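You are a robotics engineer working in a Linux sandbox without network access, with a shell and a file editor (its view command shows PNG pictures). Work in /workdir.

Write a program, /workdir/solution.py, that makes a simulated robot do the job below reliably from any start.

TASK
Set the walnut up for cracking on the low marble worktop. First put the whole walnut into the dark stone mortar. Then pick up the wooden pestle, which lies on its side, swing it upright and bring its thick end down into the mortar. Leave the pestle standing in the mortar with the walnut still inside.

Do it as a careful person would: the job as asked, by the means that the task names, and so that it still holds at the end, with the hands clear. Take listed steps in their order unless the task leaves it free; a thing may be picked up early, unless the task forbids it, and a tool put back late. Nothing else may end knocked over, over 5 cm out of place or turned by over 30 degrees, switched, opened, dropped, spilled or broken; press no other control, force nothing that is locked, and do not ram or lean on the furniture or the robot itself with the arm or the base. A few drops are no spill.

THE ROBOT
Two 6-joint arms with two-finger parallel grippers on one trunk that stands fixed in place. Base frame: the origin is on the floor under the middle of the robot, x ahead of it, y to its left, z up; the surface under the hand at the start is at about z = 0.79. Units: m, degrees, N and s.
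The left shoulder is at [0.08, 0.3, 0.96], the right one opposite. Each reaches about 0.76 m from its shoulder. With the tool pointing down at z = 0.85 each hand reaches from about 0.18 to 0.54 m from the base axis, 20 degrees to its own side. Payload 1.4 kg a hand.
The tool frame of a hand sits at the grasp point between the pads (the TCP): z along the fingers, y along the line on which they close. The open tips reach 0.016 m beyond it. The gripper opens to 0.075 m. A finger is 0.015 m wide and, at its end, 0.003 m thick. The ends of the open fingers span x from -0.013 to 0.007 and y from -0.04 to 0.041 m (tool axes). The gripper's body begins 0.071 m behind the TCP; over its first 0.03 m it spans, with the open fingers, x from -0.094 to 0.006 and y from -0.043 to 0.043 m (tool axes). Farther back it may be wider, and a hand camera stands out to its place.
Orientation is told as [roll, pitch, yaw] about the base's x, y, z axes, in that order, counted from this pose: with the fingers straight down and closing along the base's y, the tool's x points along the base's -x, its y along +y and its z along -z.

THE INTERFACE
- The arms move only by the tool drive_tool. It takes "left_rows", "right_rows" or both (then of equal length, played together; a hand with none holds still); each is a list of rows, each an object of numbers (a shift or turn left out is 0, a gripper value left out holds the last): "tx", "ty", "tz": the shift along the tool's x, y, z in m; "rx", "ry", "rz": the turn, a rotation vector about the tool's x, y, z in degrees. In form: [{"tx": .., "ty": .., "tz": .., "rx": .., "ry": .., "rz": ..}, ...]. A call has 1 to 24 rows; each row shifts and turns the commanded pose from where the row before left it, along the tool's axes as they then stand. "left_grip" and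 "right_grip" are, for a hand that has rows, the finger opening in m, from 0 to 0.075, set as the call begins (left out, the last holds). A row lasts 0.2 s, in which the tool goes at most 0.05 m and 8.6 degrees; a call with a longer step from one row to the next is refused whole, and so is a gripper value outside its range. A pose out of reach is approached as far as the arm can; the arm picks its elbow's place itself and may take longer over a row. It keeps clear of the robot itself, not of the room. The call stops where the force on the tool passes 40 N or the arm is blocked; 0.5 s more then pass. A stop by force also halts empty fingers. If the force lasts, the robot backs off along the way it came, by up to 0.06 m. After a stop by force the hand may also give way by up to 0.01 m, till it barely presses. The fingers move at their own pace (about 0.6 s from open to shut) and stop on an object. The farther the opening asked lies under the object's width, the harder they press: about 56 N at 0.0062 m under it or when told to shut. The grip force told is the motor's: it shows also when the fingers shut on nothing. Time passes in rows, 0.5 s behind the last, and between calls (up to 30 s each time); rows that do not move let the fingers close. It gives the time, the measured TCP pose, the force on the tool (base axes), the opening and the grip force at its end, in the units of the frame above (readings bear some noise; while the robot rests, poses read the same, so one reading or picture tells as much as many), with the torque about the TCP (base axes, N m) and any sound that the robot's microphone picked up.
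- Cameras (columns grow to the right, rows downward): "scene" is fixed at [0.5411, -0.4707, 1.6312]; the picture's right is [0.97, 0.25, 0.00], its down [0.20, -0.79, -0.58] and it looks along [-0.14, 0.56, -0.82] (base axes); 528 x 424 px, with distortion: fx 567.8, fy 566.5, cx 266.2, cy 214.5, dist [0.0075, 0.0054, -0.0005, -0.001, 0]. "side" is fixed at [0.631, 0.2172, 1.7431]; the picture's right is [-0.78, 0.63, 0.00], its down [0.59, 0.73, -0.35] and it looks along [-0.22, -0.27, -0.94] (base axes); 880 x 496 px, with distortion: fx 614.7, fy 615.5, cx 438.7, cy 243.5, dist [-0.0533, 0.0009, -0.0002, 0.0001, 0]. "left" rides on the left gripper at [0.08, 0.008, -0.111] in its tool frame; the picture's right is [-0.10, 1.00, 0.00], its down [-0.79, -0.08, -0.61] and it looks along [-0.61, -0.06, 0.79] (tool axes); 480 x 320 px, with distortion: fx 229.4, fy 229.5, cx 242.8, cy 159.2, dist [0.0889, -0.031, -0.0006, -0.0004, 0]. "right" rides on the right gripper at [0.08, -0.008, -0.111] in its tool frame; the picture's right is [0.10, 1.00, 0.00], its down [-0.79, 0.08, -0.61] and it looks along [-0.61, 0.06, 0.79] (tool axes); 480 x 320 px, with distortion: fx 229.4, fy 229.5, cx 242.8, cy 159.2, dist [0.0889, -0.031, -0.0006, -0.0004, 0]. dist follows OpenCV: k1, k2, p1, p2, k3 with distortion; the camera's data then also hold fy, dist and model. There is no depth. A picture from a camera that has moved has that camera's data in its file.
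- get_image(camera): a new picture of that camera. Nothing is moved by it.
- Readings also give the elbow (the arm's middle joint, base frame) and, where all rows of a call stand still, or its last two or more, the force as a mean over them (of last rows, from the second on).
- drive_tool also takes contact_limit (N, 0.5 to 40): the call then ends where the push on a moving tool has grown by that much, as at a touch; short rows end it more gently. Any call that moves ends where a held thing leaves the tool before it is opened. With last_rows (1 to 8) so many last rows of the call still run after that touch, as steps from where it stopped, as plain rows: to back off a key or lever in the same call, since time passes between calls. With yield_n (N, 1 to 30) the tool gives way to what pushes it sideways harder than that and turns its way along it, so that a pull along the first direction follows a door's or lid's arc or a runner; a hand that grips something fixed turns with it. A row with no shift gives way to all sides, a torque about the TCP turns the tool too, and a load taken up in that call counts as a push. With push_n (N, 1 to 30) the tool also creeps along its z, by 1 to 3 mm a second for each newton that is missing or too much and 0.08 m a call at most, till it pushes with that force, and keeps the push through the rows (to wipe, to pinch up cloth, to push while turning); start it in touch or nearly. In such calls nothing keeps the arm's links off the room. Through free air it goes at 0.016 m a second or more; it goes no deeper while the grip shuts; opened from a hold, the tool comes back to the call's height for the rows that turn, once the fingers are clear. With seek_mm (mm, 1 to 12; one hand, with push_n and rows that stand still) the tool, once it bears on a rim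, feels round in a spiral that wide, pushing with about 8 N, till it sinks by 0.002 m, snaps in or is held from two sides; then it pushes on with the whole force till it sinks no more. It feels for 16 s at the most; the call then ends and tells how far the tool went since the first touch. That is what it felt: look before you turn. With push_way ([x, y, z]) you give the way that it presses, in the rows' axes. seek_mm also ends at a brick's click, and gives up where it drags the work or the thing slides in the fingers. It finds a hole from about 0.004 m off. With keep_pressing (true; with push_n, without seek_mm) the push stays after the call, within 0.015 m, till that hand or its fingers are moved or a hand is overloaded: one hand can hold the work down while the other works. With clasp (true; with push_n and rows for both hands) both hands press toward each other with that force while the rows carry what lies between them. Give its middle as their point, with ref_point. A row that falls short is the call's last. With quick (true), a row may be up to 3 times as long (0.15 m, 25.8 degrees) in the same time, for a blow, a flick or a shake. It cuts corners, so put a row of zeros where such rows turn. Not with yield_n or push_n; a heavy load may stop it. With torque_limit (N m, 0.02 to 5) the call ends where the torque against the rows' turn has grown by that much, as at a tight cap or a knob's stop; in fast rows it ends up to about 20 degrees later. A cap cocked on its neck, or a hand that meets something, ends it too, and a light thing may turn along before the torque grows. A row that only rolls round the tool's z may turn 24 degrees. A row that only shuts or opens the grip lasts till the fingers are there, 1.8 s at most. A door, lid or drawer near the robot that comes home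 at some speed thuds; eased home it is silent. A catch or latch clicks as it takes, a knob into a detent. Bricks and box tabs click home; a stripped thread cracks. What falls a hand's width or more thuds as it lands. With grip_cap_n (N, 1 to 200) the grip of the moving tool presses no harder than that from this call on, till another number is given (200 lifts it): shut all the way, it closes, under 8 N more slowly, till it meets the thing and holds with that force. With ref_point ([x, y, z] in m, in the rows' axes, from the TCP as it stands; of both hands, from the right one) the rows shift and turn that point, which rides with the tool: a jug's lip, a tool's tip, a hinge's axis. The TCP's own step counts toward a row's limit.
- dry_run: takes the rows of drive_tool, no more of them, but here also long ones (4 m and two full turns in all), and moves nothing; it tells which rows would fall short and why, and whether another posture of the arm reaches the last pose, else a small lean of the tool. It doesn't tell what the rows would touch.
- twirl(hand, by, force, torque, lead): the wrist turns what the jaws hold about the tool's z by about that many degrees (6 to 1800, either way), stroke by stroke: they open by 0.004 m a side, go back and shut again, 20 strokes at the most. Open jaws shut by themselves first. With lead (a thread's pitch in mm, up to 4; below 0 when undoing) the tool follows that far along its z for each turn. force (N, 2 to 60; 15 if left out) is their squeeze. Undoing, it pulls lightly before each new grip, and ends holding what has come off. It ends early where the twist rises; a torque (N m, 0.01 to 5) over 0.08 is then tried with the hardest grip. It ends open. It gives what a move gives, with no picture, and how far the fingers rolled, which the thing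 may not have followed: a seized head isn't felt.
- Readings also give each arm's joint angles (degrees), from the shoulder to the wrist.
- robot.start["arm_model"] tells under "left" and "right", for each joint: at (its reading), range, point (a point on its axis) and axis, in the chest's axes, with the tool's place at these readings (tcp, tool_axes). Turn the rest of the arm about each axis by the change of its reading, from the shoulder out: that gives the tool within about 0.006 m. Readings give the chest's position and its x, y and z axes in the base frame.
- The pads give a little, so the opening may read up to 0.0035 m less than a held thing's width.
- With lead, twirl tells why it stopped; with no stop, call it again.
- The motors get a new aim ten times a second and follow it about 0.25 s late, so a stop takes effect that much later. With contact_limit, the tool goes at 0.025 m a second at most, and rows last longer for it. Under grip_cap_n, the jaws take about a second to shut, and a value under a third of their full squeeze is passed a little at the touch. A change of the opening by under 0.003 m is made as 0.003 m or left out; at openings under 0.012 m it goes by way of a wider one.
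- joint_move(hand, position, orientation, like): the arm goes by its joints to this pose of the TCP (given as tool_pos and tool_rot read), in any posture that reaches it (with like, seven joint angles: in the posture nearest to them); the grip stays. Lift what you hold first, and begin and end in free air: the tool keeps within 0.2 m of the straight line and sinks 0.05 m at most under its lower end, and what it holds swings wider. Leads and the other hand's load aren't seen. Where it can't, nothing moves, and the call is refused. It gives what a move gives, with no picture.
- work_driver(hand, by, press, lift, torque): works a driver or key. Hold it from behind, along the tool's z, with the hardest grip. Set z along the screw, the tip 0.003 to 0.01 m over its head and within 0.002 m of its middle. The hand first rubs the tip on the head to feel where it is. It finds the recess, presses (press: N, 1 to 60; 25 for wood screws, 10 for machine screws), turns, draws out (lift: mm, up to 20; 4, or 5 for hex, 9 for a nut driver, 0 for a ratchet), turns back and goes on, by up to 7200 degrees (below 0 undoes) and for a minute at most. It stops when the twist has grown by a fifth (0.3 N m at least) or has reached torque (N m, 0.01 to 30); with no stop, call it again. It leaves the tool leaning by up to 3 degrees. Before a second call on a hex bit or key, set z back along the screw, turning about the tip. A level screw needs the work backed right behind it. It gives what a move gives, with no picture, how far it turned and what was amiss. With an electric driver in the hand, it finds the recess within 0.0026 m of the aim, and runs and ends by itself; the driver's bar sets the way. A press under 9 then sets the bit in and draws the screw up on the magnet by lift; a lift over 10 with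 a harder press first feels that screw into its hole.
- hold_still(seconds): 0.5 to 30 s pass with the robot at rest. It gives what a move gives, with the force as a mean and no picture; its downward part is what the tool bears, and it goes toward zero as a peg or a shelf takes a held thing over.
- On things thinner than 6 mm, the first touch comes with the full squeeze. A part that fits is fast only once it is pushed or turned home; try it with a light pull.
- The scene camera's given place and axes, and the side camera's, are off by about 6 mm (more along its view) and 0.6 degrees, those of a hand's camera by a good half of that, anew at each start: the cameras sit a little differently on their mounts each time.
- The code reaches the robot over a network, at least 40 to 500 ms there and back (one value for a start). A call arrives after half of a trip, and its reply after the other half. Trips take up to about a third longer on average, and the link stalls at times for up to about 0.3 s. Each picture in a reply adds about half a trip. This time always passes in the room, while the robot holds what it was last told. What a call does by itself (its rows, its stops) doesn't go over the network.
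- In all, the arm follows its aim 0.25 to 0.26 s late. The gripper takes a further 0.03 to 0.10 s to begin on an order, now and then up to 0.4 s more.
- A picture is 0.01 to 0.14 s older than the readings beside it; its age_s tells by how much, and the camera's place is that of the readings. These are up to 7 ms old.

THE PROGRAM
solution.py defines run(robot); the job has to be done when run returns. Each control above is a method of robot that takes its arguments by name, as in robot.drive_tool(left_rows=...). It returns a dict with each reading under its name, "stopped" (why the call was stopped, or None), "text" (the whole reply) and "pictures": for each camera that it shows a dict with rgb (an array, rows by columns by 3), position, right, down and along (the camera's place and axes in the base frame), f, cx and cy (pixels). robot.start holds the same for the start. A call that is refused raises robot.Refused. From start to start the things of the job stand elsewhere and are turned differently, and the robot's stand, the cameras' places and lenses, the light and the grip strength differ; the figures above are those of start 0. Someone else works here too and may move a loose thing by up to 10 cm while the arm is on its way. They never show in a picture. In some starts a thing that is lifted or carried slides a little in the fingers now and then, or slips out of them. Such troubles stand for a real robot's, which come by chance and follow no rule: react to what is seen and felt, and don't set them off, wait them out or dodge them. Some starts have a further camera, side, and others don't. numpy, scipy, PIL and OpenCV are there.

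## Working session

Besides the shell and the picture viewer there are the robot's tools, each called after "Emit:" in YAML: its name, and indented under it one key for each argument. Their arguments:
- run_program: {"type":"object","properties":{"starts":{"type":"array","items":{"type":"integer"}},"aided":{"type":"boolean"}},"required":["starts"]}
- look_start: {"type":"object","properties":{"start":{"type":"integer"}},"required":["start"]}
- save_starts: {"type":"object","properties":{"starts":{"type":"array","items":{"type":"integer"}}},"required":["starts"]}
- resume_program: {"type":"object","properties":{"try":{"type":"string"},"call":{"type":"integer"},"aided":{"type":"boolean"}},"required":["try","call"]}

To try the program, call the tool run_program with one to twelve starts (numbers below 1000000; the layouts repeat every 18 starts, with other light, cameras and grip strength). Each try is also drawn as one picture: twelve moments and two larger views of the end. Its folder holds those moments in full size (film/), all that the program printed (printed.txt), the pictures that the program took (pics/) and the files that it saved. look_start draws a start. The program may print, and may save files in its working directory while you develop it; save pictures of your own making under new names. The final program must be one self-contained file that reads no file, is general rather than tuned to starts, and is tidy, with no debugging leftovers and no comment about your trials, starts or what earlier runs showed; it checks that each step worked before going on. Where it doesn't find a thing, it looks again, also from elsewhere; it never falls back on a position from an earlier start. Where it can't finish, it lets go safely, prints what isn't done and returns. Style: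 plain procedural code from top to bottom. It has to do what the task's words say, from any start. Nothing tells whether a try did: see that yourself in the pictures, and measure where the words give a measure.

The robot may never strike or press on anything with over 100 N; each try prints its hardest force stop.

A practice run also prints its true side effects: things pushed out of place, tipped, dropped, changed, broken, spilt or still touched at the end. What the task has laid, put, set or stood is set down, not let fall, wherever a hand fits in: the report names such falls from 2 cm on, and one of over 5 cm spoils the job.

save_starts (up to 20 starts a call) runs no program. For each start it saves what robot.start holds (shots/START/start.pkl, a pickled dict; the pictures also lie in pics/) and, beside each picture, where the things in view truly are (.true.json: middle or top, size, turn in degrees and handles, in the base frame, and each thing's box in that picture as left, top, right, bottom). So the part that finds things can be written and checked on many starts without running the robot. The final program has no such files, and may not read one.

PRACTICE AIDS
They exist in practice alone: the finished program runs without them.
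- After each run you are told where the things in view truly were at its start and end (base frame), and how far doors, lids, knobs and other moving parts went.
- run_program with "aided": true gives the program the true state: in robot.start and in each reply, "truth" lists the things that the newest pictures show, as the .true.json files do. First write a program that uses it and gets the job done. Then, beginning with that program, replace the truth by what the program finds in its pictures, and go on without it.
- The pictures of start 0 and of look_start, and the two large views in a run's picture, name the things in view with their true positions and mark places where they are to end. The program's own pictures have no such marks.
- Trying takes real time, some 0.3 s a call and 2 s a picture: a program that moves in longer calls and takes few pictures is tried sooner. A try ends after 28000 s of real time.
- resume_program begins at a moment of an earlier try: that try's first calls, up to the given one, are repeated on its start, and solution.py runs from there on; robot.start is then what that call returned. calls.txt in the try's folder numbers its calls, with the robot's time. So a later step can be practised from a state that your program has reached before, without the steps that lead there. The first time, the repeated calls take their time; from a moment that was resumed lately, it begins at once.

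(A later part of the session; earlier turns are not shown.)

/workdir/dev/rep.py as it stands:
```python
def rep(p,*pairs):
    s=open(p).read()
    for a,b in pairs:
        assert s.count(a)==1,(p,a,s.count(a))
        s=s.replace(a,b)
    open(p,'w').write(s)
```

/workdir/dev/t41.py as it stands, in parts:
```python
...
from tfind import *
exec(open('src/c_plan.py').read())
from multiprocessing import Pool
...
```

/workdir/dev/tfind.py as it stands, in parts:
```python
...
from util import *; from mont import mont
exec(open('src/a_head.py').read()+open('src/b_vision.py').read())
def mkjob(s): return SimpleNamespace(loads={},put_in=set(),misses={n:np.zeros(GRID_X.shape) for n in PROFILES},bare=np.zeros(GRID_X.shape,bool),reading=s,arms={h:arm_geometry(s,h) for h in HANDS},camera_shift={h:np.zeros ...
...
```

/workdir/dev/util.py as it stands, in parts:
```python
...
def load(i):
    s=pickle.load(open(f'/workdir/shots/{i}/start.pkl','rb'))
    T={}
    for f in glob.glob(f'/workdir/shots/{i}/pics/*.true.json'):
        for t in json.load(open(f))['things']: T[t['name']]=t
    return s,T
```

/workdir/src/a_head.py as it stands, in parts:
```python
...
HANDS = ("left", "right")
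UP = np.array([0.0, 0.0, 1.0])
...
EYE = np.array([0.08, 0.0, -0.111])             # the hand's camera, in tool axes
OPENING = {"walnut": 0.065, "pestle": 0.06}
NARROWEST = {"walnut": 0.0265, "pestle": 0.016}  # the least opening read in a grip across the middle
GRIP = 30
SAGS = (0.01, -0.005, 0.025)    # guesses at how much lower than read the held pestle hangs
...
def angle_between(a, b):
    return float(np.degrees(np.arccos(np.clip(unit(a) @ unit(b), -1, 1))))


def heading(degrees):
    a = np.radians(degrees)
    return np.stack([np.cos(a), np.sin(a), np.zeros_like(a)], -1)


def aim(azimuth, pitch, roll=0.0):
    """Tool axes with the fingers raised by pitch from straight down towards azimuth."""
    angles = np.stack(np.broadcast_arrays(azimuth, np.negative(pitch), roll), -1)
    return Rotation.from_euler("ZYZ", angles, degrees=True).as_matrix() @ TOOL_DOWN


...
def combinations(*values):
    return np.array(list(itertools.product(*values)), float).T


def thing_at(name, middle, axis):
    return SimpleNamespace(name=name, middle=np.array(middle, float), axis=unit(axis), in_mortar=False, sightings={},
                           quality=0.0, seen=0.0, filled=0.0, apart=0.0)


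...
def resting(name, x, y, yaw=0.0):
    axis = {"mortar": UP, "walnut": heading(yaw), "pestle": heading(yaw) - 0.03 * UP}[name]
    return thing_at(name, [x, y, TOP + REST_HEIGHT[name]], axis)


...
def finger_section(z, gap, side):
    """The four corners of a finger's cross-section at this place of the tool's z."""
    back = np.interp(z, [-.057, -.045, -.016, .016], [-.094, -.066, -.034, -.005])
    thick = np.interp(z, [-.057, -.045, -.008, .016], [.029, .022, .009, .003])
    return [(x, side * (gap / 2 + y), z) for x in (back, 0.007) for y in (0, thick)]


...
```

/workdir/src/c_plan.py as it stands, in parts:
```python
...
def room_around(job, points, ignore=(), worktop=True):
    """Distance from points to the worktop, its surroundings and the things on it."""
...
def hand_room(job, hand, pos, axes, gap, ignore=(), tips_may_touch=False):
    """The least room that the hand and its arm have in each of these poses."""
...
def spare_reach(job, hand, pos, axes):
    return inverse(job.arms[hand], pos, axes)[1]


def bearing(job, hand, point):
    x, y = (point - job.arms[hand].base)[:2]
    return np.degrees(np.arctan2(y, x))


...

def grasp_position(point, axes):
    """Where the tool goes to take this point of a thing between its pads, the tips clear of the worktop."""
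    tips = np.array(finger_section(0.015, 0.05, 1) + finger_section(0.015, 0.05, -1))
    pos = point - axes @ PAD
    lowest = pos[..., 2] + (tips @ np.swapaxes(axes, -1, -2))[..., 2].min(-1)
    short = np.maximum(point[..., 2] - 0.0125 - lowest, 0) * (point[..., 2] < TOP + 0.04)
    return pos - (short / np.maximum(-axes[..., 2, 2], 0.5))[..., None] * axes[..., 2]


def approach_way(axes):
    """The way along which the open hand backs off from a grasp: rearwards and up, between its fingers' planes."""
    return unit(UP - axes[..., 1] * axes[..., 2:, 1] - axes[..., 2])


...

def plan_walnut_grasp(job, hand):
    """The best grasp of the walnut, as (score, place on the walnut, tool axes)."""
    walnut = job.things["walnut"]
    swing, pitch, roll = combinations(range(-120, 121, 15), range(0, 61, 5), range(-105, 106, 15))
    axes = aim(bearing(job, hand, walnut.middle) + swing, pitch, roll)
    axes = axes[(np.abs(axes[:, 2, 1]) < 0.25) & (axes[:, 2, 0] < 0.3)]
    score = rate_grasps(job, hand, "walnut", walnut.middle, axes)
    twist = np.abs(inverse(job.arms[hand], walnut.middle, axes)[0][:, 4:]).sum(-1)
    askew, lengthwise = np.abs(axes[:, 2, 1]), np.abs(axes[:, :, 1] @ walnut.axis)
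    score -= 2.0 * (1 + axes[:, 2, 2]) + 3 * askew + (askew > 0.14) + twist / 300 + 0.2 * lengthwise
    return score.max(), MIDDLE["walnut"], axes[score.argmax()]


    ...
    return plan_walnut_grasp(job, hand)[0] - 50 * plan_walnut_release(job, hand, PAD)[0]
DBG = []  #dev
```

```bash
cd /workdir && rm -rf src_v9 && cp -r src src_v9 && python3 - <<'E'
import sys; sys.path.insert(0,'dev')
from rep import rep
rep('src/a_head.py',
('OPENING = {"walnut": 0.065, "pestle": 0.06}\n',
 'OPENING = {"walnut": 0.065, "pestle": 0.06}\nFORK = 0.016                    # the opening for pushing the walnut\n'))
rep('src/c_plan.py',
('''def grasp_position(point, axes):
    """Where the tool goes to take this point of a thing between its pads, the tips clear of the worktop."""
    tips = np.array(finger_section(0.015, 0.05, 1) + finger_section(0.015, 0.05, -1))
''','''def grasp_position(point, axes, gap=0.05):
    """Where the tool goes to take this point of a thing between its pads, the tips clear of the worktop."""
    tips = np.array(finger_section(0.015, gap, 1) + finger_section(0.015, gap, -1))
'''),
('''def plan_walnut_grasp(job, hand):
    """The best grasp of the walnut, as (score, place on the walnut, tool axes)."""
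    walnut = job.things["walnut"]
    swing, pitch, roll = combinations(range(-120, 121, 15), range(0, 61, 5), range(-105, 106, 15))
    axes = aim(bearing(job, hand, walnut.middle) + swing, pitch, roll)
    axes = axes[(np.abs(axes[:, 2, 1]) < 0.25) & (axes[:, 2, 0] < 0.3)]
''','''def walnut_aims(job, hand, askew):
    """Tool axes for getting at the walnut, their closing line at most so far from level."""
    swing, pitch, roll = combinations(range(-120, 121, 15), range(0, 61, 5), range(-105, 106, 15))
    axes = aim(bearing(job, hand, job.things["walnut"].middle) + swing, pitch, roll)
    return axes[(np.abs(axes[:, 2, 1]) < askew) & (axes[:, 2, 0] < 0.3)]


def plan_walnut_grasp(job, hand):
    """The best grasp of the walnut, as (score, place on the walnut, tool axes)."""
    walnut, axes = job.things["walnut"], walnut_aims(job, hand, 0.25)
'''),
('''DBG = []  #dev''','''

def nudge_start(walnut, way, axes):
    return grasp_position(walnut.middle - 0.04 * way - 0.003 * UP, axes, FORK)


def plan_nudge(job, hands):
    """How the fingertips best push the walnut to where it can be grasped, as (score, hand, way, tool axes)."""
    walnut, best = job.things["walnut"], (-np.inf, None, None, None)
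    for way in heading(np.arange(0, 360, 30)):
        pushed = thing_at("walnut", walnut.middle + 0.04 * way, walnut.axis)
        then = SimpleNamespace(**{**vars(job), "things": {**job.things, "walnut": pushed}})
        if pushed.middle[0] < 0.42 or room_around(job, pushed.middle, ("walnut",), worktop=False) < 0.025:
            continue
        gain = max(max(plan_walnut_grasp(then, hand)[0] for hand in HANDS), -4)
        for hand in hands:
            axes = walnut_aims(job, hand, 0.7)
            axes = axes[spare_reach(job, hand, nudge_start(walnut, way, axes), axes) > 3]
            pos, spare, room = nudge_start(walnut, way, axes), np.inf, np.inf
            for shift, ignore in ((0.05 * approach_way(axes), ()), (0, ()), (0.03 * way, ("walnut",)), (NUDGE * way, ("walnut",))):
                spare = np.minimum(spare, spare_reach(job, hand, pos + shift, axes))
                room = np.minimum(room, hand_room(job, hand, pos + shift, axes, FORK, ignore, tips_may_touch=True))
            score = gain + np.minimum(spare, 12) / 12 + np.minimum(room, 0.02) / 0.006 - 2 * (1 + axes[:, 2, 2])
            score = np.where((spare > 3) & (room > 0.004), score, -np.inf)
            if len(score) and score.max() > best[0]:
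                best = (score.max(), hand, way, axes[score.argmax()])
                DBG[:] = [round(float(x), 3) for x in (gain, spare[score.argmax()], room[score.argmax()])]  #dev
    return best
DBG = []  #dev'''))
rep('src/a_head.py',('FORK = 0.016                    # the opening for pushing the walnut\n','FORK, NUDGE = 0.016, 0.065      # the opening and the stroke for pushing the walnut\n'))
E
cat > dev/t42.py <<'E'
import sys,time; sys.path.insert(0,'dev')
from tfind import *
exec(open('src/c_plan.py').read())
from multiprocessing import Pool
s,T=load(0); job=mkjob(s)
C=[((0.513,-0.065),(0.612,-0.102)),((0.498,-0.116),(0.612,-0.102)),((0.483,-0.107),(0.612,-0.102)),((0.522,-0.089),(0.612,-0.102)),((0.505,-0.093),(0.595,-0.103)),((0.537,-0.055),(0.595,-0.103)),((0.491,-0.112),(0.595,-0.103)),((0.503,-0.072),(0.595,-0.103)),((0.497,-0.11),(0.595,-0.103)),((0.524,-0.071),(0.595,-0.103)),((.55,0),(.62,0)),((.6,-.1),(.68,-.1)),((.45,0),(.51,0)),((.65,0),(.73,0))]
def one(c):
    job.things={'mortar':resting('mortar',*c[0]),'walnut':resting('walnut',*c[1]),'pestle':resting('pestle',.55,.2)}
    t=time.time(); sc,h,way,ax=plan_nudge(job,HANDS)
    if h is None: return c,None
    return c,round(sc,1),h,'way %d'%np.degrees(np.arctan2(way[1],way[0])),'fingers az %d pitch %d'%(np.degrees(np.arctan2(ax[1,2],ax[0,2])),angle_between(ax[:,2],-UP)),'askew %.2f'%ax[2,1],'way in tool',(ax.T@way).round(1),list(DBG),'%.0fs'%(time.time()-t)
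if __name__=='__main__':
    for r in Pool(2).map(one,C): print(*r)
E
time python3 dev/t42.py
```

```text
((0.513, -0.065), (0.612, -0.102)) 3.5 right way 29 fingers az 64 pitch 50 askew 0.54 way in tool [-0.8 -0.   0.6] [0.264, 17.322, 0.018] 7s
((0.498, -0.116), (0.612, -0.102)) None
((0.483, -0.107), (0.612, -0.102)) 3.1 right way 59 fingers az 64 pitch 55 askew 0.58 way in tool [-0.5  0.3  0.8] [0.755, 37.947, 0.013] 7s
((0.522, -0.089), (0.612, -0.102)) None
((0.505, -0.093), (0.595, -0.103)) -3.1 right way 59 fingers az 80 pitch 55 askew 0.58 way in tool [-0.6  0.1  0.8] [-4.0, 3.503, 0.009] 6s
((0.537, -0.055), (0.595, -0.103)) 2.1 right way -149 fingers az 65 pitch 49 askew 0.54 way in tool [ 0.8  0.  -0.6] [0.439, 18.74, 0.008] 5s
((0.491, -0.112), (0.595, -0.103)) 1.8 right way 59 fingers az 80 pitch 55 askew 0.58 way in tool [-0.6  0.1  0.8] [0.285, 3.503, 0.012] 7s
((0.503, -0.072), (0.595, -0.103)) 0.4 right way -149 fingers az 65 pitch 49 askew 0.54 way in tool [ 0.8  0.  -0.6] [-1.309, 18.74, 0.008] 6s
((0.497, -0.11), (0.595, -0.103)) -0.1 right way 59 fingers az 80 pitch 55 askew 0.58 way in tool [-0.6  0.1  0.8] [-1.013, 3.503, 0.009] 6s
((0.524, -0.071), (0.595, -0.103)) -2.8 right way 29 fingers az 65 pitch 54 askew 0.58 way in tool [-0.7 -0.1  0.7] [-4.0, 40.806, 0.006] 5s
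((0.55, 0), (0.62, 0)) None
((0.6, -0.1), (0.68, -0.1)) None
((0.45, 0), (0.51, 0)) None
((0.65, 0), (0.73, 0)) None
real	0m47.121s
user	1m16.632s
sys	0m6.235s
```

```bash
cd /workdir && cat > dev/t43.py <<'E'
import sys,time; sys.path.insert(0,'dev')
from tfind import *
exec(open('src/c_plan.py').read())
from multiprocessing import Pool
s,T=load(0); job=mkjob(s)
C=[((0.513,-0.065),(0.612,-0.102)),((0.498,-0.116),(0.612,-0.102)),((0.483,-0.107),(0.612,-0.102)),((0.522,-0.089),(0.612,-0.102)),((0.505,-0.093),(0.595,-0.103)),((0.537,-0.055),(0.595,-0.103)),((0.491,-0.112),(0.595,-0.103)),((0.503,-0.072),(0.595,-0.103)),((0.497,-0.11),(0.595,-0.103)),((0.524,-0.071),(0.595,-0.103)),((.55,0),(.62,0)),((.6,-.1),(.68,-.1)),((.45,0),(.51,0)),((.65,0),(.73,0))]
def one(c):
    out=[]
    for d in (.025,.035,.045,.07):
        best=(-np.inf,)
        for a in range(0,360,30):
            m=np.r_[c[0]]+d*heading(float(a))[:2]
            if np.linalg.norm(m-c[1])<.06: continue
            job.things={'mortar':resting('mortar',*m),'walnut':resting('walnut',*c[1]),'pestle':resting('pestle',.55,.2)}
            for h in HANDS: best=max(best,(round(float(plan_walnut_grasp(job,h)[0]),1),a,h[0]))
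        out.append(best if best[0]>-np.inf else None)
    return c,*out
if __name__=='__main__':
    for r in Pool(2).map(one,C): print(*r)
E
time python3 dev/t43.py; grep -h "slide\|pinch\|slid mortar\|TRUE" runs/02[0-3]*/trace.txt | grep -A4 "^slide" | cut -c1-200 | head -40
```

```text
((0.513, -0.065), (0.612, -0.102)) (0.8, 150, 'r') (1.6, 150, 'r') (2.3, 150, 'r') (2.7, 150, 'r')
((0.498, -0.116), (0.612, -0.102)) (0.7, 180, 'r') (1.4, 180, 'r') (1.9, 180, 'r') (2.6, 150, 'r')
((0.483, -0.107), (0.612, -0.102)) (1.8, 180, 'r') (2.3, 150, 'r') (2.6, 150, 'r') (2.7, 120, 'r')
((0.522, -0.089), (0.612, -0.102)) None (0.1, 180, 'r') (1.0, 150, 'r') (2.3, 180, 'r')
((0.505, -0.093), (0.595, -0.103)) (-1.3, 150, 'r') (-0.5, 150, 'r') (1.2, 150, 'r') (2.7, 180, 'r')
((0.537, -0.055), (0.595, -0.103)) (-1.0, 60, 'r') (0.1, 90, 'r') (0.6, 120, 'r') (2.4, 150, 'r')
((0.491, -0.112), (0.595, -0.103)) (0.3, 180, 'r') (1.1, 180, 'r') (1.9, 180, 'r') (2.7, 150, 'r')
((0.503, -0.072), (0.595, -0.103)) (-0.1, 150, 'r') (1.0, 180, 'r') (1.8, 150, 'r') (2.8, 150, 'r')
((0.497, -0.11), (0.595, -0.103)) (-1.2, 150, 'r') (0.6, 180, 'r') (1.5, 180, 'r') (2.6, 180, 'r')
((0.524, -0.071), (0.595, -0.103)) (-1.4, 120, 'r') (-0.6, 150, 'r') (0.2, 150, 'r') (2.3, 150, 'r')
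((0.55, 0), (0.62, 0)) None None None (0.7, 210, 'l')
((0.6, -0.1), (0.68, -0.1)) None None None (0.4, 150, 'r')
((0.45, 0), (0.51, 0)) (-1.8, 210, 'l') (-1.2, 150, 'r') (-0.6, 270, 'l') (1.2, 180, 'r')
((0.65, 0), (0.73, 0)) None None None None
slide right [ 0.029 -0.078  0.   ]
pinch right 1.6666666666666667 [135.0, -90.0, 20.0, 25.0, 0.016] [0.4387 0.0286 0.8973]
TRUE survey #8 mortar [0.424, 0.04, 0.848] y-74.0 t0 z[0.79, 0.906] | walnut [0.595, -0.103, 0.806] y146.0 t0 z[0.79, 0.821] | pestle [0.55, 0.2, 0.807] y0.0 t92 z[0.785, 0.828] |
slide right [ 0.076 -0.133  0.   ]
pinch right 1.6666666666666667 [135.0, -90.0, 20.0, 23.0, 0.016] [0.3937 0.0866 0.8973]
TRUE pinched #14 mortar [0.426, 0.035, 0.851] y-69.0 t4 z[0.787, 0.914] | walnut [0.595, -0.103, 0.806] y146.0 t0 z[0.79, 0.821] | pestle [0.55, 0.2, 0.807] y0.0 t92 z[0.785, 0.828] |
TRUE slid mortar #15 mortar [0.523, -0.121, 0.848] y-69.0 t0 z[0.79, 0.906] | walnut [0.595, -0.103, 0.806] y146.0 t0 z[0.79, 0.821] | pestle [0.55, 0.2, 0.807] y0.0 t92 z[0.785, 0.828] |
TRUE survey #17 mortar [0.523, -0.121, 0.848] y-69.0 t0 z[0.79, 0.906] | walnut [0.595, -0.103, 0.806] y146.0 t0 z[0.79, 0.821] | pestle [0.55, 0.2, 0.807] y0.0 t92 z[0.785, 0.828] |
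slide right [-0.039  0.014  0.   ]
pinch right 1.6666666666666667 [105.0, -90.0, 20.0, 21.0, 0.016] [ 0.5143 -0.0658  0.8973]
TRUE pinched #23 mortar [0.523, -0.127, 0.85] y-63.0 t3 z[0.788, 0.911] | walnut [0.595, -0.103, 0.806] y146.0 t0 z[0.79, 0.821] | pestle [0.55, 0.2, 0.807] y0.0 t92 z[0.785, 0.828] |
TRUE slid mortar #24 mortar [0.492, -0.115, 0.85] y-61.0 t3 z[0.788, 0.913] | walnut [0.595, -0.103, 0.806] y146.0 t0 z[0.79, 0.821] | pestle [0.55, 0.2, 0.807] y0.0 t92 z[0.785, 0.828] |
TRUE survey #26 mortar [0.488, -0.108, 0.848] y-55.0 t0 z[0.79, 0.906] | walnut [0.595, -0.103, 0.806] y146.0 t0 z[0.79, 0.821] | pestle [0.55, 0.2, 0.807] y0.0 t92 z[0.785, 0.828] |
--
slide right [ 0.078 -0.06   0.   ]
pinch right 1.75 [120.0, -90.0, 15.0, 21.0, 0.016] [0.4098 0.0188 0.8975]
TRUE pinched #7 mortar [0.444, -0.046, 0.848] y173.0 t0 z[0.79, 0.907] | walnut [0.612, -0.102, 0.806] y3.0 t0 z[0.79, 0.821] | pestle [0.55, 0.15, 0.807] y0.0 t92 z[0.785, 0.828] |
TRUE slid mortar #8 mortar [0.533, -0.099, 0.848] y175.0 t0 z[0.79, 0.906] | walnut [0.612, -0.102, 0.806] y3.0 t0 z[0.79, 0.821] | pestle [0.55, 0.15, 0.807] y0.0 t92 z[0.785, 0.828] |
TRUE survey #10 mortar [0.534, -0.1, 0.848] y173.0 t0 z[0.79, 0.906] | walnut [0.612, -0.102, 0.806] y3.0 t0 z[0.79, 0.821] | pestle [0.55, 0.15, 0.807] y0.0 t92 z[0.785, 0.828] |
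slide right [-0.015 -0.002  0.   ]
pinch right 1.6666666666666667 [135.0, -90.0, 20.0, 25.0, 0.016] [ 0.4934 -0.0513  0.8973]
TRUE pinched #16 mortar [0.538, -0.104, 0.848] y-178.0 t0 z[0.79, 0.906] | walnut [0.612, -0.102, 0.806] y3.0 t0 z[0.79, 0.821] | pestle [0.55, 0.15, 0.807] y0.0 t92 z[0.785, 0.828] |
TRUE slid mortar #17 mortar [0.536, -0.103, 0.849] y-177.0 t2 z[0.789, 0.91] | walnut [0.612, -0.102, 0.806] y3.0 t0 z[0.79, 0.821] | pestle [0.55, 0.15, 0.807] y0.0 t92 z[0.785, 0.828] |
TRUE survey #19 mortar [0.534, -0.102, 0.848] y-174.0 t0 z[0.79, 0.906] | walnut [0.612, -0.102, 0.806] y3.0 t0 z[0.79, 0.821] | pestle [0.55, 0.15, 0.807] y0.0 t92 z[0.785, 0.828] |
--
slide left [0.056 0.06  0.   ]
pinch left 1.6666666666666667 [195.0, 90.0, 20.0, 20.0, 0.016] [ 0.4137 -0.059   0.8973]
TRUE pinched #7 mortar [0.472, -0.04, 0.848] y102.0 t0 z[0.79, 0.906] | walnut [0.443, -0.266, 0.806] y-55.0 t0 z[0.79, 0.821] | pestle [0.55, 0.1, 0.807] y0.0 t92 z[0.785, 0.828] |
TRUE slid mortar #8 mortar [0.535, 0.013, 0.849] y98.0 t2 z[0.789, 0.91] | walnut [0.443, -0.266, 0.806] y-55.0 t0 z[0.79, 0.821] | pestle [0.55, 0.1, 0.807] y0.0 t92 z[0.785, 0.828] |
TRUE survey #10 mortar [0.533, 0.013, 0.848] y98.0 t0 z[0.79, 0.906] | walnut [0.443, -0.266, 0.806] y-55.0 t0 z[0.79, 0.821] | pestle [0.55, 0.1, 0.807] y0.0 t92 z[0.785, 0.828] |
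slide left [-0.032 -0.027  0.   ]
pinch left 1.5833333333333333 [90.0, -90.0, 25.0, 22.0, 0.016] [0.5313 0.0616 0.897 ]
TRUE pinched #16 mortar [0.533, 0.006, 0.85] y104.0 t3 z[0.789, 0.912] | walnut [0.443, -0.266, 0.806] y-55.0 t0 z[0.79, 0.821] | pestle [0.55, 0.1, 0.807] y0.0 t92 z[0.785, 0.828] |
TRUE slid mortar #17 mortar [0.527, 0.002, 0.853] y108.0 t7 z[0.784, 0.921] | walnut [0.443, -0.266, 0.806] y-55.0 t0 z[0.79, 0.821] | pestle [0.55, 0.1, 0.807] y0.0 t92 z[0.785, 0.828] |
TRUE survey #19 mortar [0.514, 0.004, 0.848] y130.0 t0 z[0.79, 0.906] | walnut [0.443, -0.266, 0.806] y-55.0 t0 z[0.79, 0.821] | pestle [0.55, 0.1, 0.807] y0.0 t92 z[0.785, 0.828] |
real	2m13.337s
user	3m35.296s
sys	0m21.304s
```

```bash
cd /workdir && grep -l "^slide" runs/*/trace.txt; ls runs/021_start172187; cat runs/021_start172187/trace.txt | cut -c1-170 | sed -n 1,24p; grep -n "^def \|^class " src/b_vision.py; sed -n '/^def fit_resting/,/^def find_walnut_in/p' src/b_vision.py | head -120
```

```text
runs/022_start17/trace.txt
runs/022_start2/trace.txt
runs/022_start8/trace.txt
calls.txt
film
film.png
pics
printed.txt
solution.py
10:def around(point, radius):
15:def project(view, points):
29:def sample(image, pixels, outside=0.0):
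33:def from_above(view, image, height):
39:def fill_hull(mask, pixels):
43:def hide_robot(job, view):
66:def make_view(job, camera, picture):
99:def look(job, camera):
103:def silhouette(view, thing):
112:def covered(view, things, margin=1):
118:def outline_points(view, thing):
140:def find_edges(view, name, contour, normals, reach, free):
161:def measure_outline(view, free, thing, search):
173:def rate_fit(thing, outlines):
197:def fit_outline(views, guess, shift_spread, turn_spread, search, cover=(), pivot=None):
238:def fit_resting(view, guess, search, cover=()):
245:def aligned(views, mortar):
258:def share_under(evidence, free, kernel):
265:def candidates(view, name, allowed, cover):
295:def certainty(fit):
299:def find_in_view(view, name, allowed=True, cover=()):
312:def find_walnut_in_mortar(view, mortar, cover=()):
332:def poses_in_mortar():
347:def find_pestle_in_mortar(views, mortar, least):
381:def finger_outline(gap):
392:def calibrate_camera(job, view):
def fit_resting(view, guess, search, cover=()):
    """Fit a thing that stands on the worktop; a hand's camera may be tilted from where it is read."""
    tilt = 0.3 if view.pivot is None else 3.0
    yaw = {"mortar": 0.01, "pestle": 15.0, "walnut": 60.0}[guess.name]
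    return fit_outline([view], guess, np.diag([0.03, 0.03, 0.004]), np.diag([tilt, tilt, yaw]), search, cover, view.pivot)


def aligned(views, mortar):
    """The views that show the mortar, their cameras set right by where it is known to stand."""
    result = []
    for view in views:
        seen = view.mortar if view.camera in HANDS else mortar.sightings.get(view.camera)
        if seen is not None:
            view = SimpleNamespace(**vars(view))
            rotation = Rotation.align_vectors([UP], [seen.axis])[0].as_matrix()
            view.position, view.axes = mortar.middle + rotation @ (view.position - seen.middle), view.axes @ rotation.T
            result.append(view)
    return result


def share_under(evidence, free, kernel):
    """How much of a template's visible part shows the evidence, at every cell of the grid."""
    kernel = kernel.astype(np.float32) / kernel.sum()
    seen = cv2.filter2D(free, -1, kernel, borderType=cv2.BORDER_CONSTANT)
    return cv2.filter2D(evidence, -1, kernel, borderType=cv2.BORDER_CONSTANT) / np.maximum(seen, 0.5)


def candidates(view, name, allowed, cover):
    """The places on the worktop where the colours best match a thing's template."""
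    free = view.free * ~covered(view, cover)
    dx, dy = np.mgrid[-30:31, -30:31] * CELL
    radius = np.hypot(dx, dy)
    colour = (view.dark if name == "mortar" else view.brown) * free
    if name == "mortar":
        layers = [(from_above(view, colour, h), from_above(view, free, h), r) for h, r in MORTAR[[0, 4, 6]]]
        scores = [sum(share_under(e, f, radius < r) - share_under(e, f, np.abs(radius - r - 0.014) < 0.008)
                      for e, f, r in layers) / 2]
        yaws = [0.0]
    else:
        evidence, seen = from_above(view, colour, 0.016), from_above(view, free, 0.016)
        if name == "walnut":
            templates, yaws = [(radius < 0.014, np.abs(radius - 0.032) < 0.007)], [0.0]
        else:
            templates, yaws = [], np.arange(0, 180, 7.5)
            for c, s, _ in heading(yaws):
                off = np.hypot(np.maximum(np.abs(c * dx + s * dy) - 0.083, 0), c * dy - s * dx)
                templates.append((off < 0.011, np.abs(off - 0.029) < 0.007))
        scores = [share_under(evidence, seen, core) - 1.5 * share_under(evidence, seen, halo) for core, halo in templates]
    scores = np.array(scores)
    best, found = np.where(allowed, scores.max(0), 0), []
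    while len(found) < 4 and best.max() > 0.2:
        cell = np.unravel_index(best.argmax(), best.shape)
        found.append((GRID_X[cell], GRID_Y[cell], yaws[scores[:, cell[0], cell[1]].argmax()]))
        best[around(found[-1], 0.04)] = 0
    return found


def certainty(fit):
    return fit.quality * fit.filled ** 2 * fit.apart * fit.seen ** 0.5


def find_in_view(view, name, allowed=True, cover=()):
    """Find a thing that rests on the allowed cells of the worktop in one picture; None if it does not show."""
    fits = []
    for x, y, yaw in candidates(view, name, allowed & WORK_AREA, cover):
        for flip in {"mortar": (0,), "walnut": (0, 90), "pestle": (0, 180)}[name]:
            fit = fit_resting(view, resting(name, x, y, yaw + flip), 0.012 if name == "walnut" else 0.02, cover)
            DEBUG_FITS.append(fit)  #dev
            if fit.quality > 0.45 and fit.seen > 0.3 and fit.filled > 0.6 and fit.apart > 0.45:
                fits.append(fit)
    return max(fits, key=certainty, default=None)
DEBUG_FITS=[]  #dev


def find_walnut_in_mortar(view, mortar, cover=()):cat: runs/021_start172187/trace.txt: No such file or directory
```

```bash
cd /workdir && for r in 022_start17 022_start2 022_start8; do echo == $r; awk '/^pinch/{p=1} p{print} /TRUE survey/{p=0}' runs/$r/trace.txt | grep -v "still\|travel" | cut -c1-165; done
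```

```text
== 022_start17
pinch right 1.6666666666666667 [135.0, -90.0, 20.0, 25.0, 0.016] [0.4387 0.0286 0.8973]
    c5 t9 r n4 {'right_grip': 0.04, 'grip_cap_n': 200} -> [0.4224, -0.0461, 1.0081] [0.2, -20.5, 35.0] gap 0.0400 F[-4.6, -3.0, -3.2] 
    c6 t10 r n4  -> [0.4309, 0.021, 0.9542] [-0.5, -21.4, 44.6] gap 0.0400 F[-8.2, -6.7, -2.5] 
    c9 t12 r n1  -> [0.434, 0.0253, 0.9574] [-0.1, -22.5, 45.2] gap 0.0400 F[-4.9, -5.4, -1.8] 
scene #6 mortar [0.4146 0.0388 0.8488] [0. 0. 1.] q 0.98 seen 0.82 fill 0.94 apart 0.99 strain 0.2 vs truth [-9. -1.  1.]
located False #6 mortar [0.4146 0.0388 0.848 ] [0. 0. 1.] q 0.00 vs truth [-9. -1.  0.]
TROUBLE the mortar has been moved
    c12 t16 r n14  -> [0.4122, -0.298, 0.9338] [0.6, -9.9, 1.3] gap 0.0400 F[4.4, -0.8, 1.3] 
TRUE survey #8 mortar [0.424, 0.04, 0.848] y-74.0 t0 z[0.79, 0.906] | walnut [0.595, -0.103, 0.806] y146.0 t0 z[0.79, 0.821] | pestle [0.55, 0.2, 0.807] y0.0 t92 z[0
pinch right 1.6666666666666667 [135.0, -90.0, 20.0, 23.0, 0.016] [0.3937 0.0866 0.8973]
    c17 t25 r n4 {'right_grip': 0.04, 'grip_cap_n': 200} -> [0.3812, 0.0031, 1.0108] [0.0, -20.6, 43.0] gap 0.0400 F[-2.8, -3.2, -2.1] 
    c18 t26 r n5  -> [0.3875, 0.0786, 0.9558] [0.0, -22.0, 45.2] gap 0.0400 F[-6.7, -10.5, -3.4] 
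    c21 t28 r n2  -> [0.3908, 0.0833, 0.9389] [0.0, -20.5, 44.8] gap 0.0400 F[2.4, 1.8, 1.4] 
    c24 t30 r n6  -> [0.3936, 0.0869, 0.8986] [-0.1, -20.0, 44.8] gap 0.0400 F[-3.1, -4.4, 0.3] 
    c25 t32 r n4 {'right_grip': 0.0, 'grip_cap_n': 200} -> [0.3927, 0.0797, 0.9044] [-2.5, -19.4, 44.8] gap 0.0089 F[-2.1, -0.9, 3.4] 
TRUE pinched #14 mortar [0.426, 0.035, 0.851] y-69.0 t4 z[0.787, 0.914] | walnut [0.595, -0.103, 0.806] y146.0 t0 z[0.79, 0.821] | pestle [0.55, 0.2, 0.807] y0.0 t92
    c27 t38 r n24  -> [0.4082, 0.0447, 0.919] [9.2, -22.2, 44.1] gap 0.0084 F[-3.8, 7.0, 12.2] 
    c28 t41 r n15  -> [0.4339, 0.0088, 0.9219] [14.5, -24.0, 43.1] gap 0.0084 F[-5.7, 5.6, 9.8] 
    c29 t44 r n8  -> [0.489, -0.0811, 0.8913] [-10.5, -17.6, 46.1] gap 0.0084 F[-5.3, 2.8, 1.7] 
    c30 t45 r n4  -> [0.4882, -0.0781, 0.8924] [-10.0, -17.9, 46.0] gap 0.0084 F[-2.4, -1.3, -5.2] 
TRUE slid mortar #15 mortar [0.523, -0.121, 0.848] y-69.0 t0 z[0.79, 0.906] | walnut [0.595, -0.103, 0.806] y146.0 t0 z[0.79, 0.821] | pestle [0.55, 0.2, 0.807] y0.0
    c32 t47 r n4 {'right_grip': 0.04, 'grip_cap_n': 200} -> [0.4798, -0.0822, 0.8912] [-9.2, -15.9, 44.9] gap 0.0405 F[-4.4, -1.8, -1.9] 
    c33 t49 r n7  -> [0.4686, -0.0828, 0.9492] [-8.7, -15.3, 44.3] gap 0.0405 F[-1.4, -1.3, -2.6] 
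    c34 t52 r n13  -> [0.407, -0.2992, 0.9511] [0.9, -11.9, 0.4] gap 0.0405 F[-0.9, -0.2, 1.0] 
TRUE survey #17 mortar [0.523, -0.121, 0.848] y-69.0 t0 z[0.79, 0.906] | walnut [0.595, -0.103, 0.806] y146.0 t0 z[0.79, 0.821] | pestle [0.55, 0.2, 0.807] y0.0 t92 
pinch right 1.6666666666666667 [105.0, -90.0, 20.0, 21.0, 0.016] [ 0.5143 -0.0658  0.8973]
    c39 t68 r n4 {'right_grip': 0.04, 'grip_cap_n': 200} -> [0.4674, -0.1396, 1.0038] [0.6, -19.9, 21.3] gap 0.0405 F[-6.1, -2.1, -3.0] 
    c40 t70 r n6  -> [0.506, -0.0708, 0.9551] [0.5, -21.6, 14.7] gap 0.0405 F[-6.9, -5.0, -2.8] 
    c43 t71 r n1  -> [0.5109, -0.0666, 0.9403] [0.2, -20.8, 14.9] gap 0.0405 F[1.1, -0.3, 1.4] 
    c46 t73 r n6  -> [0.5143, -0.0649, 0.9] [0.1, -20.1, 14.7] gap 0.0405 F[-0.4, -0.3, 1.6] 
    c47 t75 r n4 {'right_grip': 0.0, 'grip_cap_n': 200} -> [0.5084, -0.0719, 0.9025] [-2.9, -18.9, 15.0] gap 0.0092 F[-2.7, 0.3, 4.6] 
TRUE pinched #23 mortar [0.523, -0.127, 0.85] y-63.0 t3 z[0.788, 0.911] | walnut [0.595, -0.103, 0.806] y146.0 t0 z[0.79, 0.821] | pestle [0.55, 0.2, 0.807] y0.0 t92
    c49 t78 r n11  -> [0.4959, -0.0659, 0.9026] [-5.1, -23.1, 16.8] gap 0.0092 F[9.8, 2.0, 4.3] 
    c50 t79 r n3  -> [0.4859, -0.0584, 0.9025] [-4.1, -22.3, 15.8] gap 0.0097 F[7.0, -6.3, 2.0] 
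    c51 t80 r n2  -> [0.4735, -0.0571, 0.9039] [-4.7, -20.5, 16.6] gap 0.0086 F[9.7, 3.1, 1.3] 
TRUE slid mortar #24 mortar [0.492, -0.115, 0.85] y-61.0 t3 z[0.788, 0.913] | walnut [0.595, -0.103, 0.806] y146.0 t0 z[0.79, 0.821] | pestle [0.55, 0.2, 0.807] y0.0
    c53 t82 r n4 {'right_grip': 0.04, 'grip_cap_n': 200} -> [0.459, -0.048, 0.9014] [-0.2, -17.6, 13.7] gap 0.0397 F[7.4, 0.9, 0.8] 
    c54 t84 r n7  -> [0.4289, -0.0468, 0.9576] [1.9, -11.6, 13.5] gap 0.0397 F[-3.4, -4.1, -3.1] 
    c55 t87 r n12  -> [0.4043, -0.2994, 0.9403] [0.8, -9.1, -0.2] gap 0.0397 F[5.1, 0.9, 0.5] 
TRUE survey #26 mortar [0.488, -0.108, 0.848] y-55.0 t0 z[0.79, 0.906] | walnut [0.595, -0.103, 0.806] y146.0 t0 z[0.79, 0.821] | pestle [0.55, 0.2, 0.807] y0.0 t92 
== 022_start2
pinch right 1.75 [120.0, -90.0, 15.0, 21.0, 0.016] [0.4098 0.0188 0.8975]
    c5 t9 r n4 {'right_grip': 0.04, 'grip_cap_n': 200} -> [0.4088, -0.0645, 1.0121] [0.1, -15.4, 34.0] gap 0.0400 F[-4.9, -3.1, -2.3] 
    c6 t10 r n3  -> [0.4034, 0.017, 0.9621] [0.9, -17.6, 30.0] gap 0.0400 F[1.4, 0.6, 1.8] 
    c9 t12 r n1  -> [0.4062, 0.0157, 0.9334] [-0.3, -14.5, 30.0] gap 0.0400 F[1.8, 3.7, 1.4] 
    c12 t14 r n5  -> [0.4105, 0.0206, 0.9002] [-0.1, -15.5, 30.0] gap 0.0400 F[0.3, -0.4, 0.3] 
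    c13 t15 r n4 {'right_grip': 0.0, 'grip_cap_n': 200} -> [0.411, 0.0092, 0.9] [-2.4, -14.3, 29.4] gap 0.0085 F[-0.8, 0.4, 3.8] 
TRUE pinched #7 mortar [0.444, -0.046, 0.848] y173.0 t0 z[0.79, 0.907] | walnut [0.612, -0.102, 0.806] y3.0 t0 z[0.79, 0.821] | pestle [0.55, 0.15, 0.807] y0.0 t92 z
    c15 t21 r n24  -> [0.4359, -0.0137, 0.9157] [7.4, -9.5, 28.7] gap 0.0085 F[-13.4, 0.5, 7.0] 
    c16 t22 r n1  -> [0.437, -0.0147, 0.9165] [7.8, -9.3, 28.6] gap 0.0085 F[-14.3, 0.5, 7.1] 
    c17 t24 r n7  -> [0.504, -0.0533, 0.8978] [-5.0, -15.8, 31.2] gap 0.0085 F[-10.5, 2.3, 5.6] 
    c18 t25 r n2  -> [0.5032, -0.053, 0.8979] [-4.8, -16.3, 31.1] gap 0.0085 F[-12.2, 0.5, 3.2] 
TRUE slid mortar #8 mortar [0.533, -0.099, 0.848] y175.0 t0 z[0.79, 0.906] | walnut [0.612, -0.102, 0.806] y3.0 t0 z[0.79, 0.821] | pestle [0.55, 0.15, 0.807] y0.0 t
    c20 t27 r n4 {'right_grip': 0.04, 'grip_cap_n': 200} -> [0.5204, -0.0613, 0.895] [-5.6, -18.8, 29.6] gap 0.0406 F[-5.9, -1.8, 0.9] 
    c21 t29 r n7  -> [0.5142, -0.0657, 0.9568] [-7.2, -19.6, 29.6] gap 0.0405 F[-7.6, -4.4, -2.8] 
    c22 t32 r n16  -> [0.4061, -0.3086, 0.9358] [-2.1, -8.8, 0.4] gap 0.0405 F[6.8, 0.4, 2.8] 
TRUE survey #10 mortar [0.534, -0.1, 0.848] y173.0 t0 z[0.79, 0.906] | walnut [0.612, -0.102, 0.806] y3.0 t0 z[0.79, 0.821] | pestle [0.55, 0.15, 0.807] y0.0 t92 z[0
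pinch right 1.6666666666666667 [135.0, -90.0, 20.0, 25.0, 0.016] [ 0.4934 -0.0513  0.8973]
    c27 t48 r n4 {'right_grip': 0.04, 'grip_cap_n': 200} -> [0.4904, -0.1175, 1.0161] [0.0, -21.1, 22.7] gap 0.0405 F[-5.6, -3.7, -3.9] 
    c28 t50 r n3  -> [0.4887, -0.0552, 0.9587] [-0.7, -22.3, 45.0] gap 0.0405 F[-0.8, -1.2, 0.1] 
    c31 t51 r n1  -> [0.4881, -0.0554, 0.9346] [-0.1, -20.1, 45.3] gap 0.0405 F[4.8, 3.0, 3.1] 
    c34 t53 r n5  -> [0.4943, -0.0523, 0.8996] [-0.2, -20.3, 45.2] gap 0.0405 F[3.2, 2.1, 3.8] 
    c35 t54 r n4 {'right_grip': 0.0, 'grip_cap_n': 200} -> [0.4932, -0.0618, 0.8982] [-1.7, -18.6, 44.3] gap 0.0106 F[-0.9, -1.7, 2.9] 
TRUE pinched #16 mortar [0.538, -0.104, 0.848] y-178.0 t0 z[0.79, 0.906] | walnut [0.612, -0.102, 0.806] y3.0 t0 z[0.79, 0.821] | pestle [0.55, 0.15, 0.807] y0.0 t92
    c37 t56 r n4  -> [0.4885, -0.0626, 0.899] [-2.5, -20.3, 45.0] gap 0.0106 F[8.3, 3.8, 4.9] 
    c38 t57 r n2  -> [0.4874, -0.0626, 0.899] [-2.6, -20.5, 45.1] gap 0.0106 F[9.3, 2.2, 4.4] 
    c39 t58 r n1  -> [0.4857, -0.0628, 0.8984] [-2.5, -20.1, 45.1] gap 0.0106 F[0.0, -5.1, 0.3] 
TRUE slid mortar #17 mortar [0.536, -0.103, 0.849] y-177.0 t2 z[0.789, 0.91] | walnut [0.612, -0.102, 0.806] y3.0 t0 z[0.79, 0.821] | pestle [0.55, 0.15, 0.807] y0.0
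    c41 t60 r n4 {'right_grip': 0.04, 'grip_cap_n': 200} -> [0.4782, -0.0576, 0.897] [-1.6, -19.4, 44.8] gap 0.0398 F[3.9, 0.5, 0.5] 
    c42 t62 r n7  -> [0.4559, -0.0671, 0.9476] [1.5, -14.8, 44.1] gap 0.0396 F[0.1, -0.8, -1.8] 
    c43 t65 r n13  -> [0.4044, -0.2974, 0.9455] [0.9, -10.8, 0.1] gap 0.0396 F[1.6, -0.6, 1.5] 
TRUE survey #19 mortar [0.534, -0.102, 0.848] y-174.0 t0 z[0.79, 0.906] | walnut [0.612, -0.102, 0.806] y3.0 t0 z[0.79, 0.821] | pestle [0.55, 0.15, 0.807] y0.0 t92 
== 022_start8
pinch left 1.6666666666666667 [195.0, 90.0, 20.0, 20.0, 0.016] [ 0.4137 -0.059   0.8973]
    c5 t9 l n4 {'left_grip': 0.04, 'grip_cap_n': 200} -> [0.4302, -0.0046, 1.0089] [-0.2, -20.6, -39.4] gap 0.0400 F[-2.2, 2.5, -1.9] 
    c6 t11 l n5  -> [0.4129, -0.0504, 0.9527] [1.2, -20.8, -75.0] gap 0.0400 F[8.4, -6.0, 3.3] 
    c9 t12 l n1  -> [0.4124, -0.0537, 0.9432] [0.5, -21.2, -75.5] gap 0.0400 F[2.3, -2.0, 2.5] 
    c12 t14 l n6  -> [0.4116, -0.0595, 0.8968] [-0.4, -19.8, -75.0] gap 0.0400 F[-7.8, 6.2, -0.3] 
    c13 t16 l n4 {'left_grip': 0.0, 'grip_cap_n': 200} -> [0.415, -0.0584, 0.8959] [0.3, -19.7, -74.9] gap 0.0116 F[-0.9, 3.1, 0.8] 
TRUE pinched #7 mortar [0.472, -0.04, 0.848] y102.0 t0 z[0.79, 0.906] | walnut [0.443, -0.266, 0.806] y-55.0 t0 z[0.79, 0.821] | pestle [0.55, 0.1, 0.807] y0.0 t92 z
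    c15 t21 l n21  -> [0.4346, -0.0332, 0.9091] [-6.1, -23.4, -76.2] gap 0.0108 F[-12.9, 0.8, 2.4] 
    c16 t22 l n6  -> [0.4837, 0.004, 0.8977] [2.5, -20.6, -76.4] gap 0.0108 F[-9.9, -0.1, 2.4] 
    c17 t24 l n2  -> [0.4825, 0.0032, 0.8974] [2.4, -20.7, -76.0] gap 0.0108 F[-1.4, -3.5, 4.1] 
TRUE slid mortar #8 mortar [0.535, 0.013, 0.849] y98.0 t2 z[0.789, 0.91] | walnut [0.443, -0.266, 0.806] y-55.0 t0 z[0.79, 0.821] | pestle [0.55, 0.1, 0.807] y0.0 t9
    c19 t25 l n4 {'left_grip': 0.04, 'grip_cap_n': 200} -> [0.4876, 0.0246, 0.8895] [3.3, -16.9, -73.0] gap 0.0400 F[0.9, -1.1, 2.4] 
    c20 t27 l n7  -> [0.4825, 0.0359, 0.9489] [3.8, -15.6, -72.4] gap 0.0397 F[-9.5, 5.7, -4.5] 
    c21 t31 l n15  -> [0.4049, 0.3012, 0.936] [0.9, -9.0, -0.7] gap 0.0397 F[7.1, -1.0, 2.1] 
TRUE survey #10 mortar [0.533, 0.013, 0.848] y98.0 t0 z[0.79, 0.906] | walnut [0.443, -0.266, 0.806] y-55.0 t0 z[0.79, 0.821] | pestle [0.55, 0.1, 0.807] y0.0 t92 z[
pinch left 1.5833333333333333 [90.0, -90.0, 25.0, 22.0, 0.016] [0.5313 0.0616 0.897 ]
    c26 t46 l n4 {'left_grip': 0.04, 'grip_cap_n': 200} -> [0.4788, 0.0458, 1.0069] [0.6, -26.3, -31.2] gap 0.0397 F[-2.6, 1.5, -0.4] 
    c27 t48 l n5  -> [0.5206, 0.0581, 0.9556] [-1.2, -26.7, -0.1] gap 0.0397 F[-9.7, 5.0, -3.4] 
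    c30 t49 l n1  -> [0.5219, 0.0616, 0.9365] [-0.1, -24.7, 0.0] gap 0.0397 F[-2.7, 1.1, 1.0] 
    c33 t52 l n6  -> [0.5337, 0.0616, 0.9004] [-0.1, -25.5, 0.5] gap 0.0397 F[6.4, -3.3, 3.3] 
    c34 t53 l n4 {'left_grip': 0.0, 'grip_cap_n': 200} -> [0.5287, 0.0584, 0.9025] [-1.6, -24.4, -0.1] gap 0.0095 F[-0.5, 0.1, 3.2] 
TRUE pinched #16 mortar [0.533, 0.006, 0.85] y104.0 t3 z[0.789, 0.912] | walnut [0.443, -0.266, 0.806] y-55.0 t0 z[0.79, 0.821] | pestle [0.55, 0.1, 0.807] y0.0 t92 
    c36 t56 l n11  -> [0.5152, 0.0492, 0.9054] [0.1, -26.9, 2.4] gap 0.0095 F[6.0, 1.3, 5.0] 
    c37 t57 l n3  -> [0.5118, 0.0455, 0.907] [0.6, -27.9, 1.8] gap 0.0095 F[11.3, -0.7, 5.5] 
    c38 t58 l n3  -> [0.5104, 0.0436, 0.9067] [0.6, -27.7, 1.4] gap 0.0095 F[1.4, 9.0, 1.8] 
TRUE slid mortar #17 mortar [0.527, 0.002, 0.853] y108.0 t7 z[0.784, 0.921] | walnut [0.443, -0.266, 0.806] y-55.0 t0 z[0.79, 0.821] | pestle [0.55, 0.1, 0.807] y0.0
    c40 t60 l n4 {'left_grip': 0.04, 'grip_cap_n': 200} -> [0.4794, 0.0364, 0.8957] [2.0, -21.2, -2.7] gap 0.0408 F[-1.0, 4.9, 1.9] 
    c41 t62 l n7  -> [0.4578, 0.0136, 0.9398] [-2.4, -18.4, -3.8] gap 0.0402 F[3.3, -1.5, -1.8] 
    c42 t65 l n12  -> [0.408, 0.298, 0.942] [-0.5, -10.2, -0.8] gap 0.0402 F[1.4, -0.5, 0.4] 
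TRUE survey #19 mortar [0.514, 0.004, 0.848] y130.0 t0 z[0.79, 0.906] | walnut [0.443, -0.266, 0.806] y-55.0 t0 z[0.79, 0.821] | pestle [0.55, 0.1, 0.807] y0.0 t92 z
```

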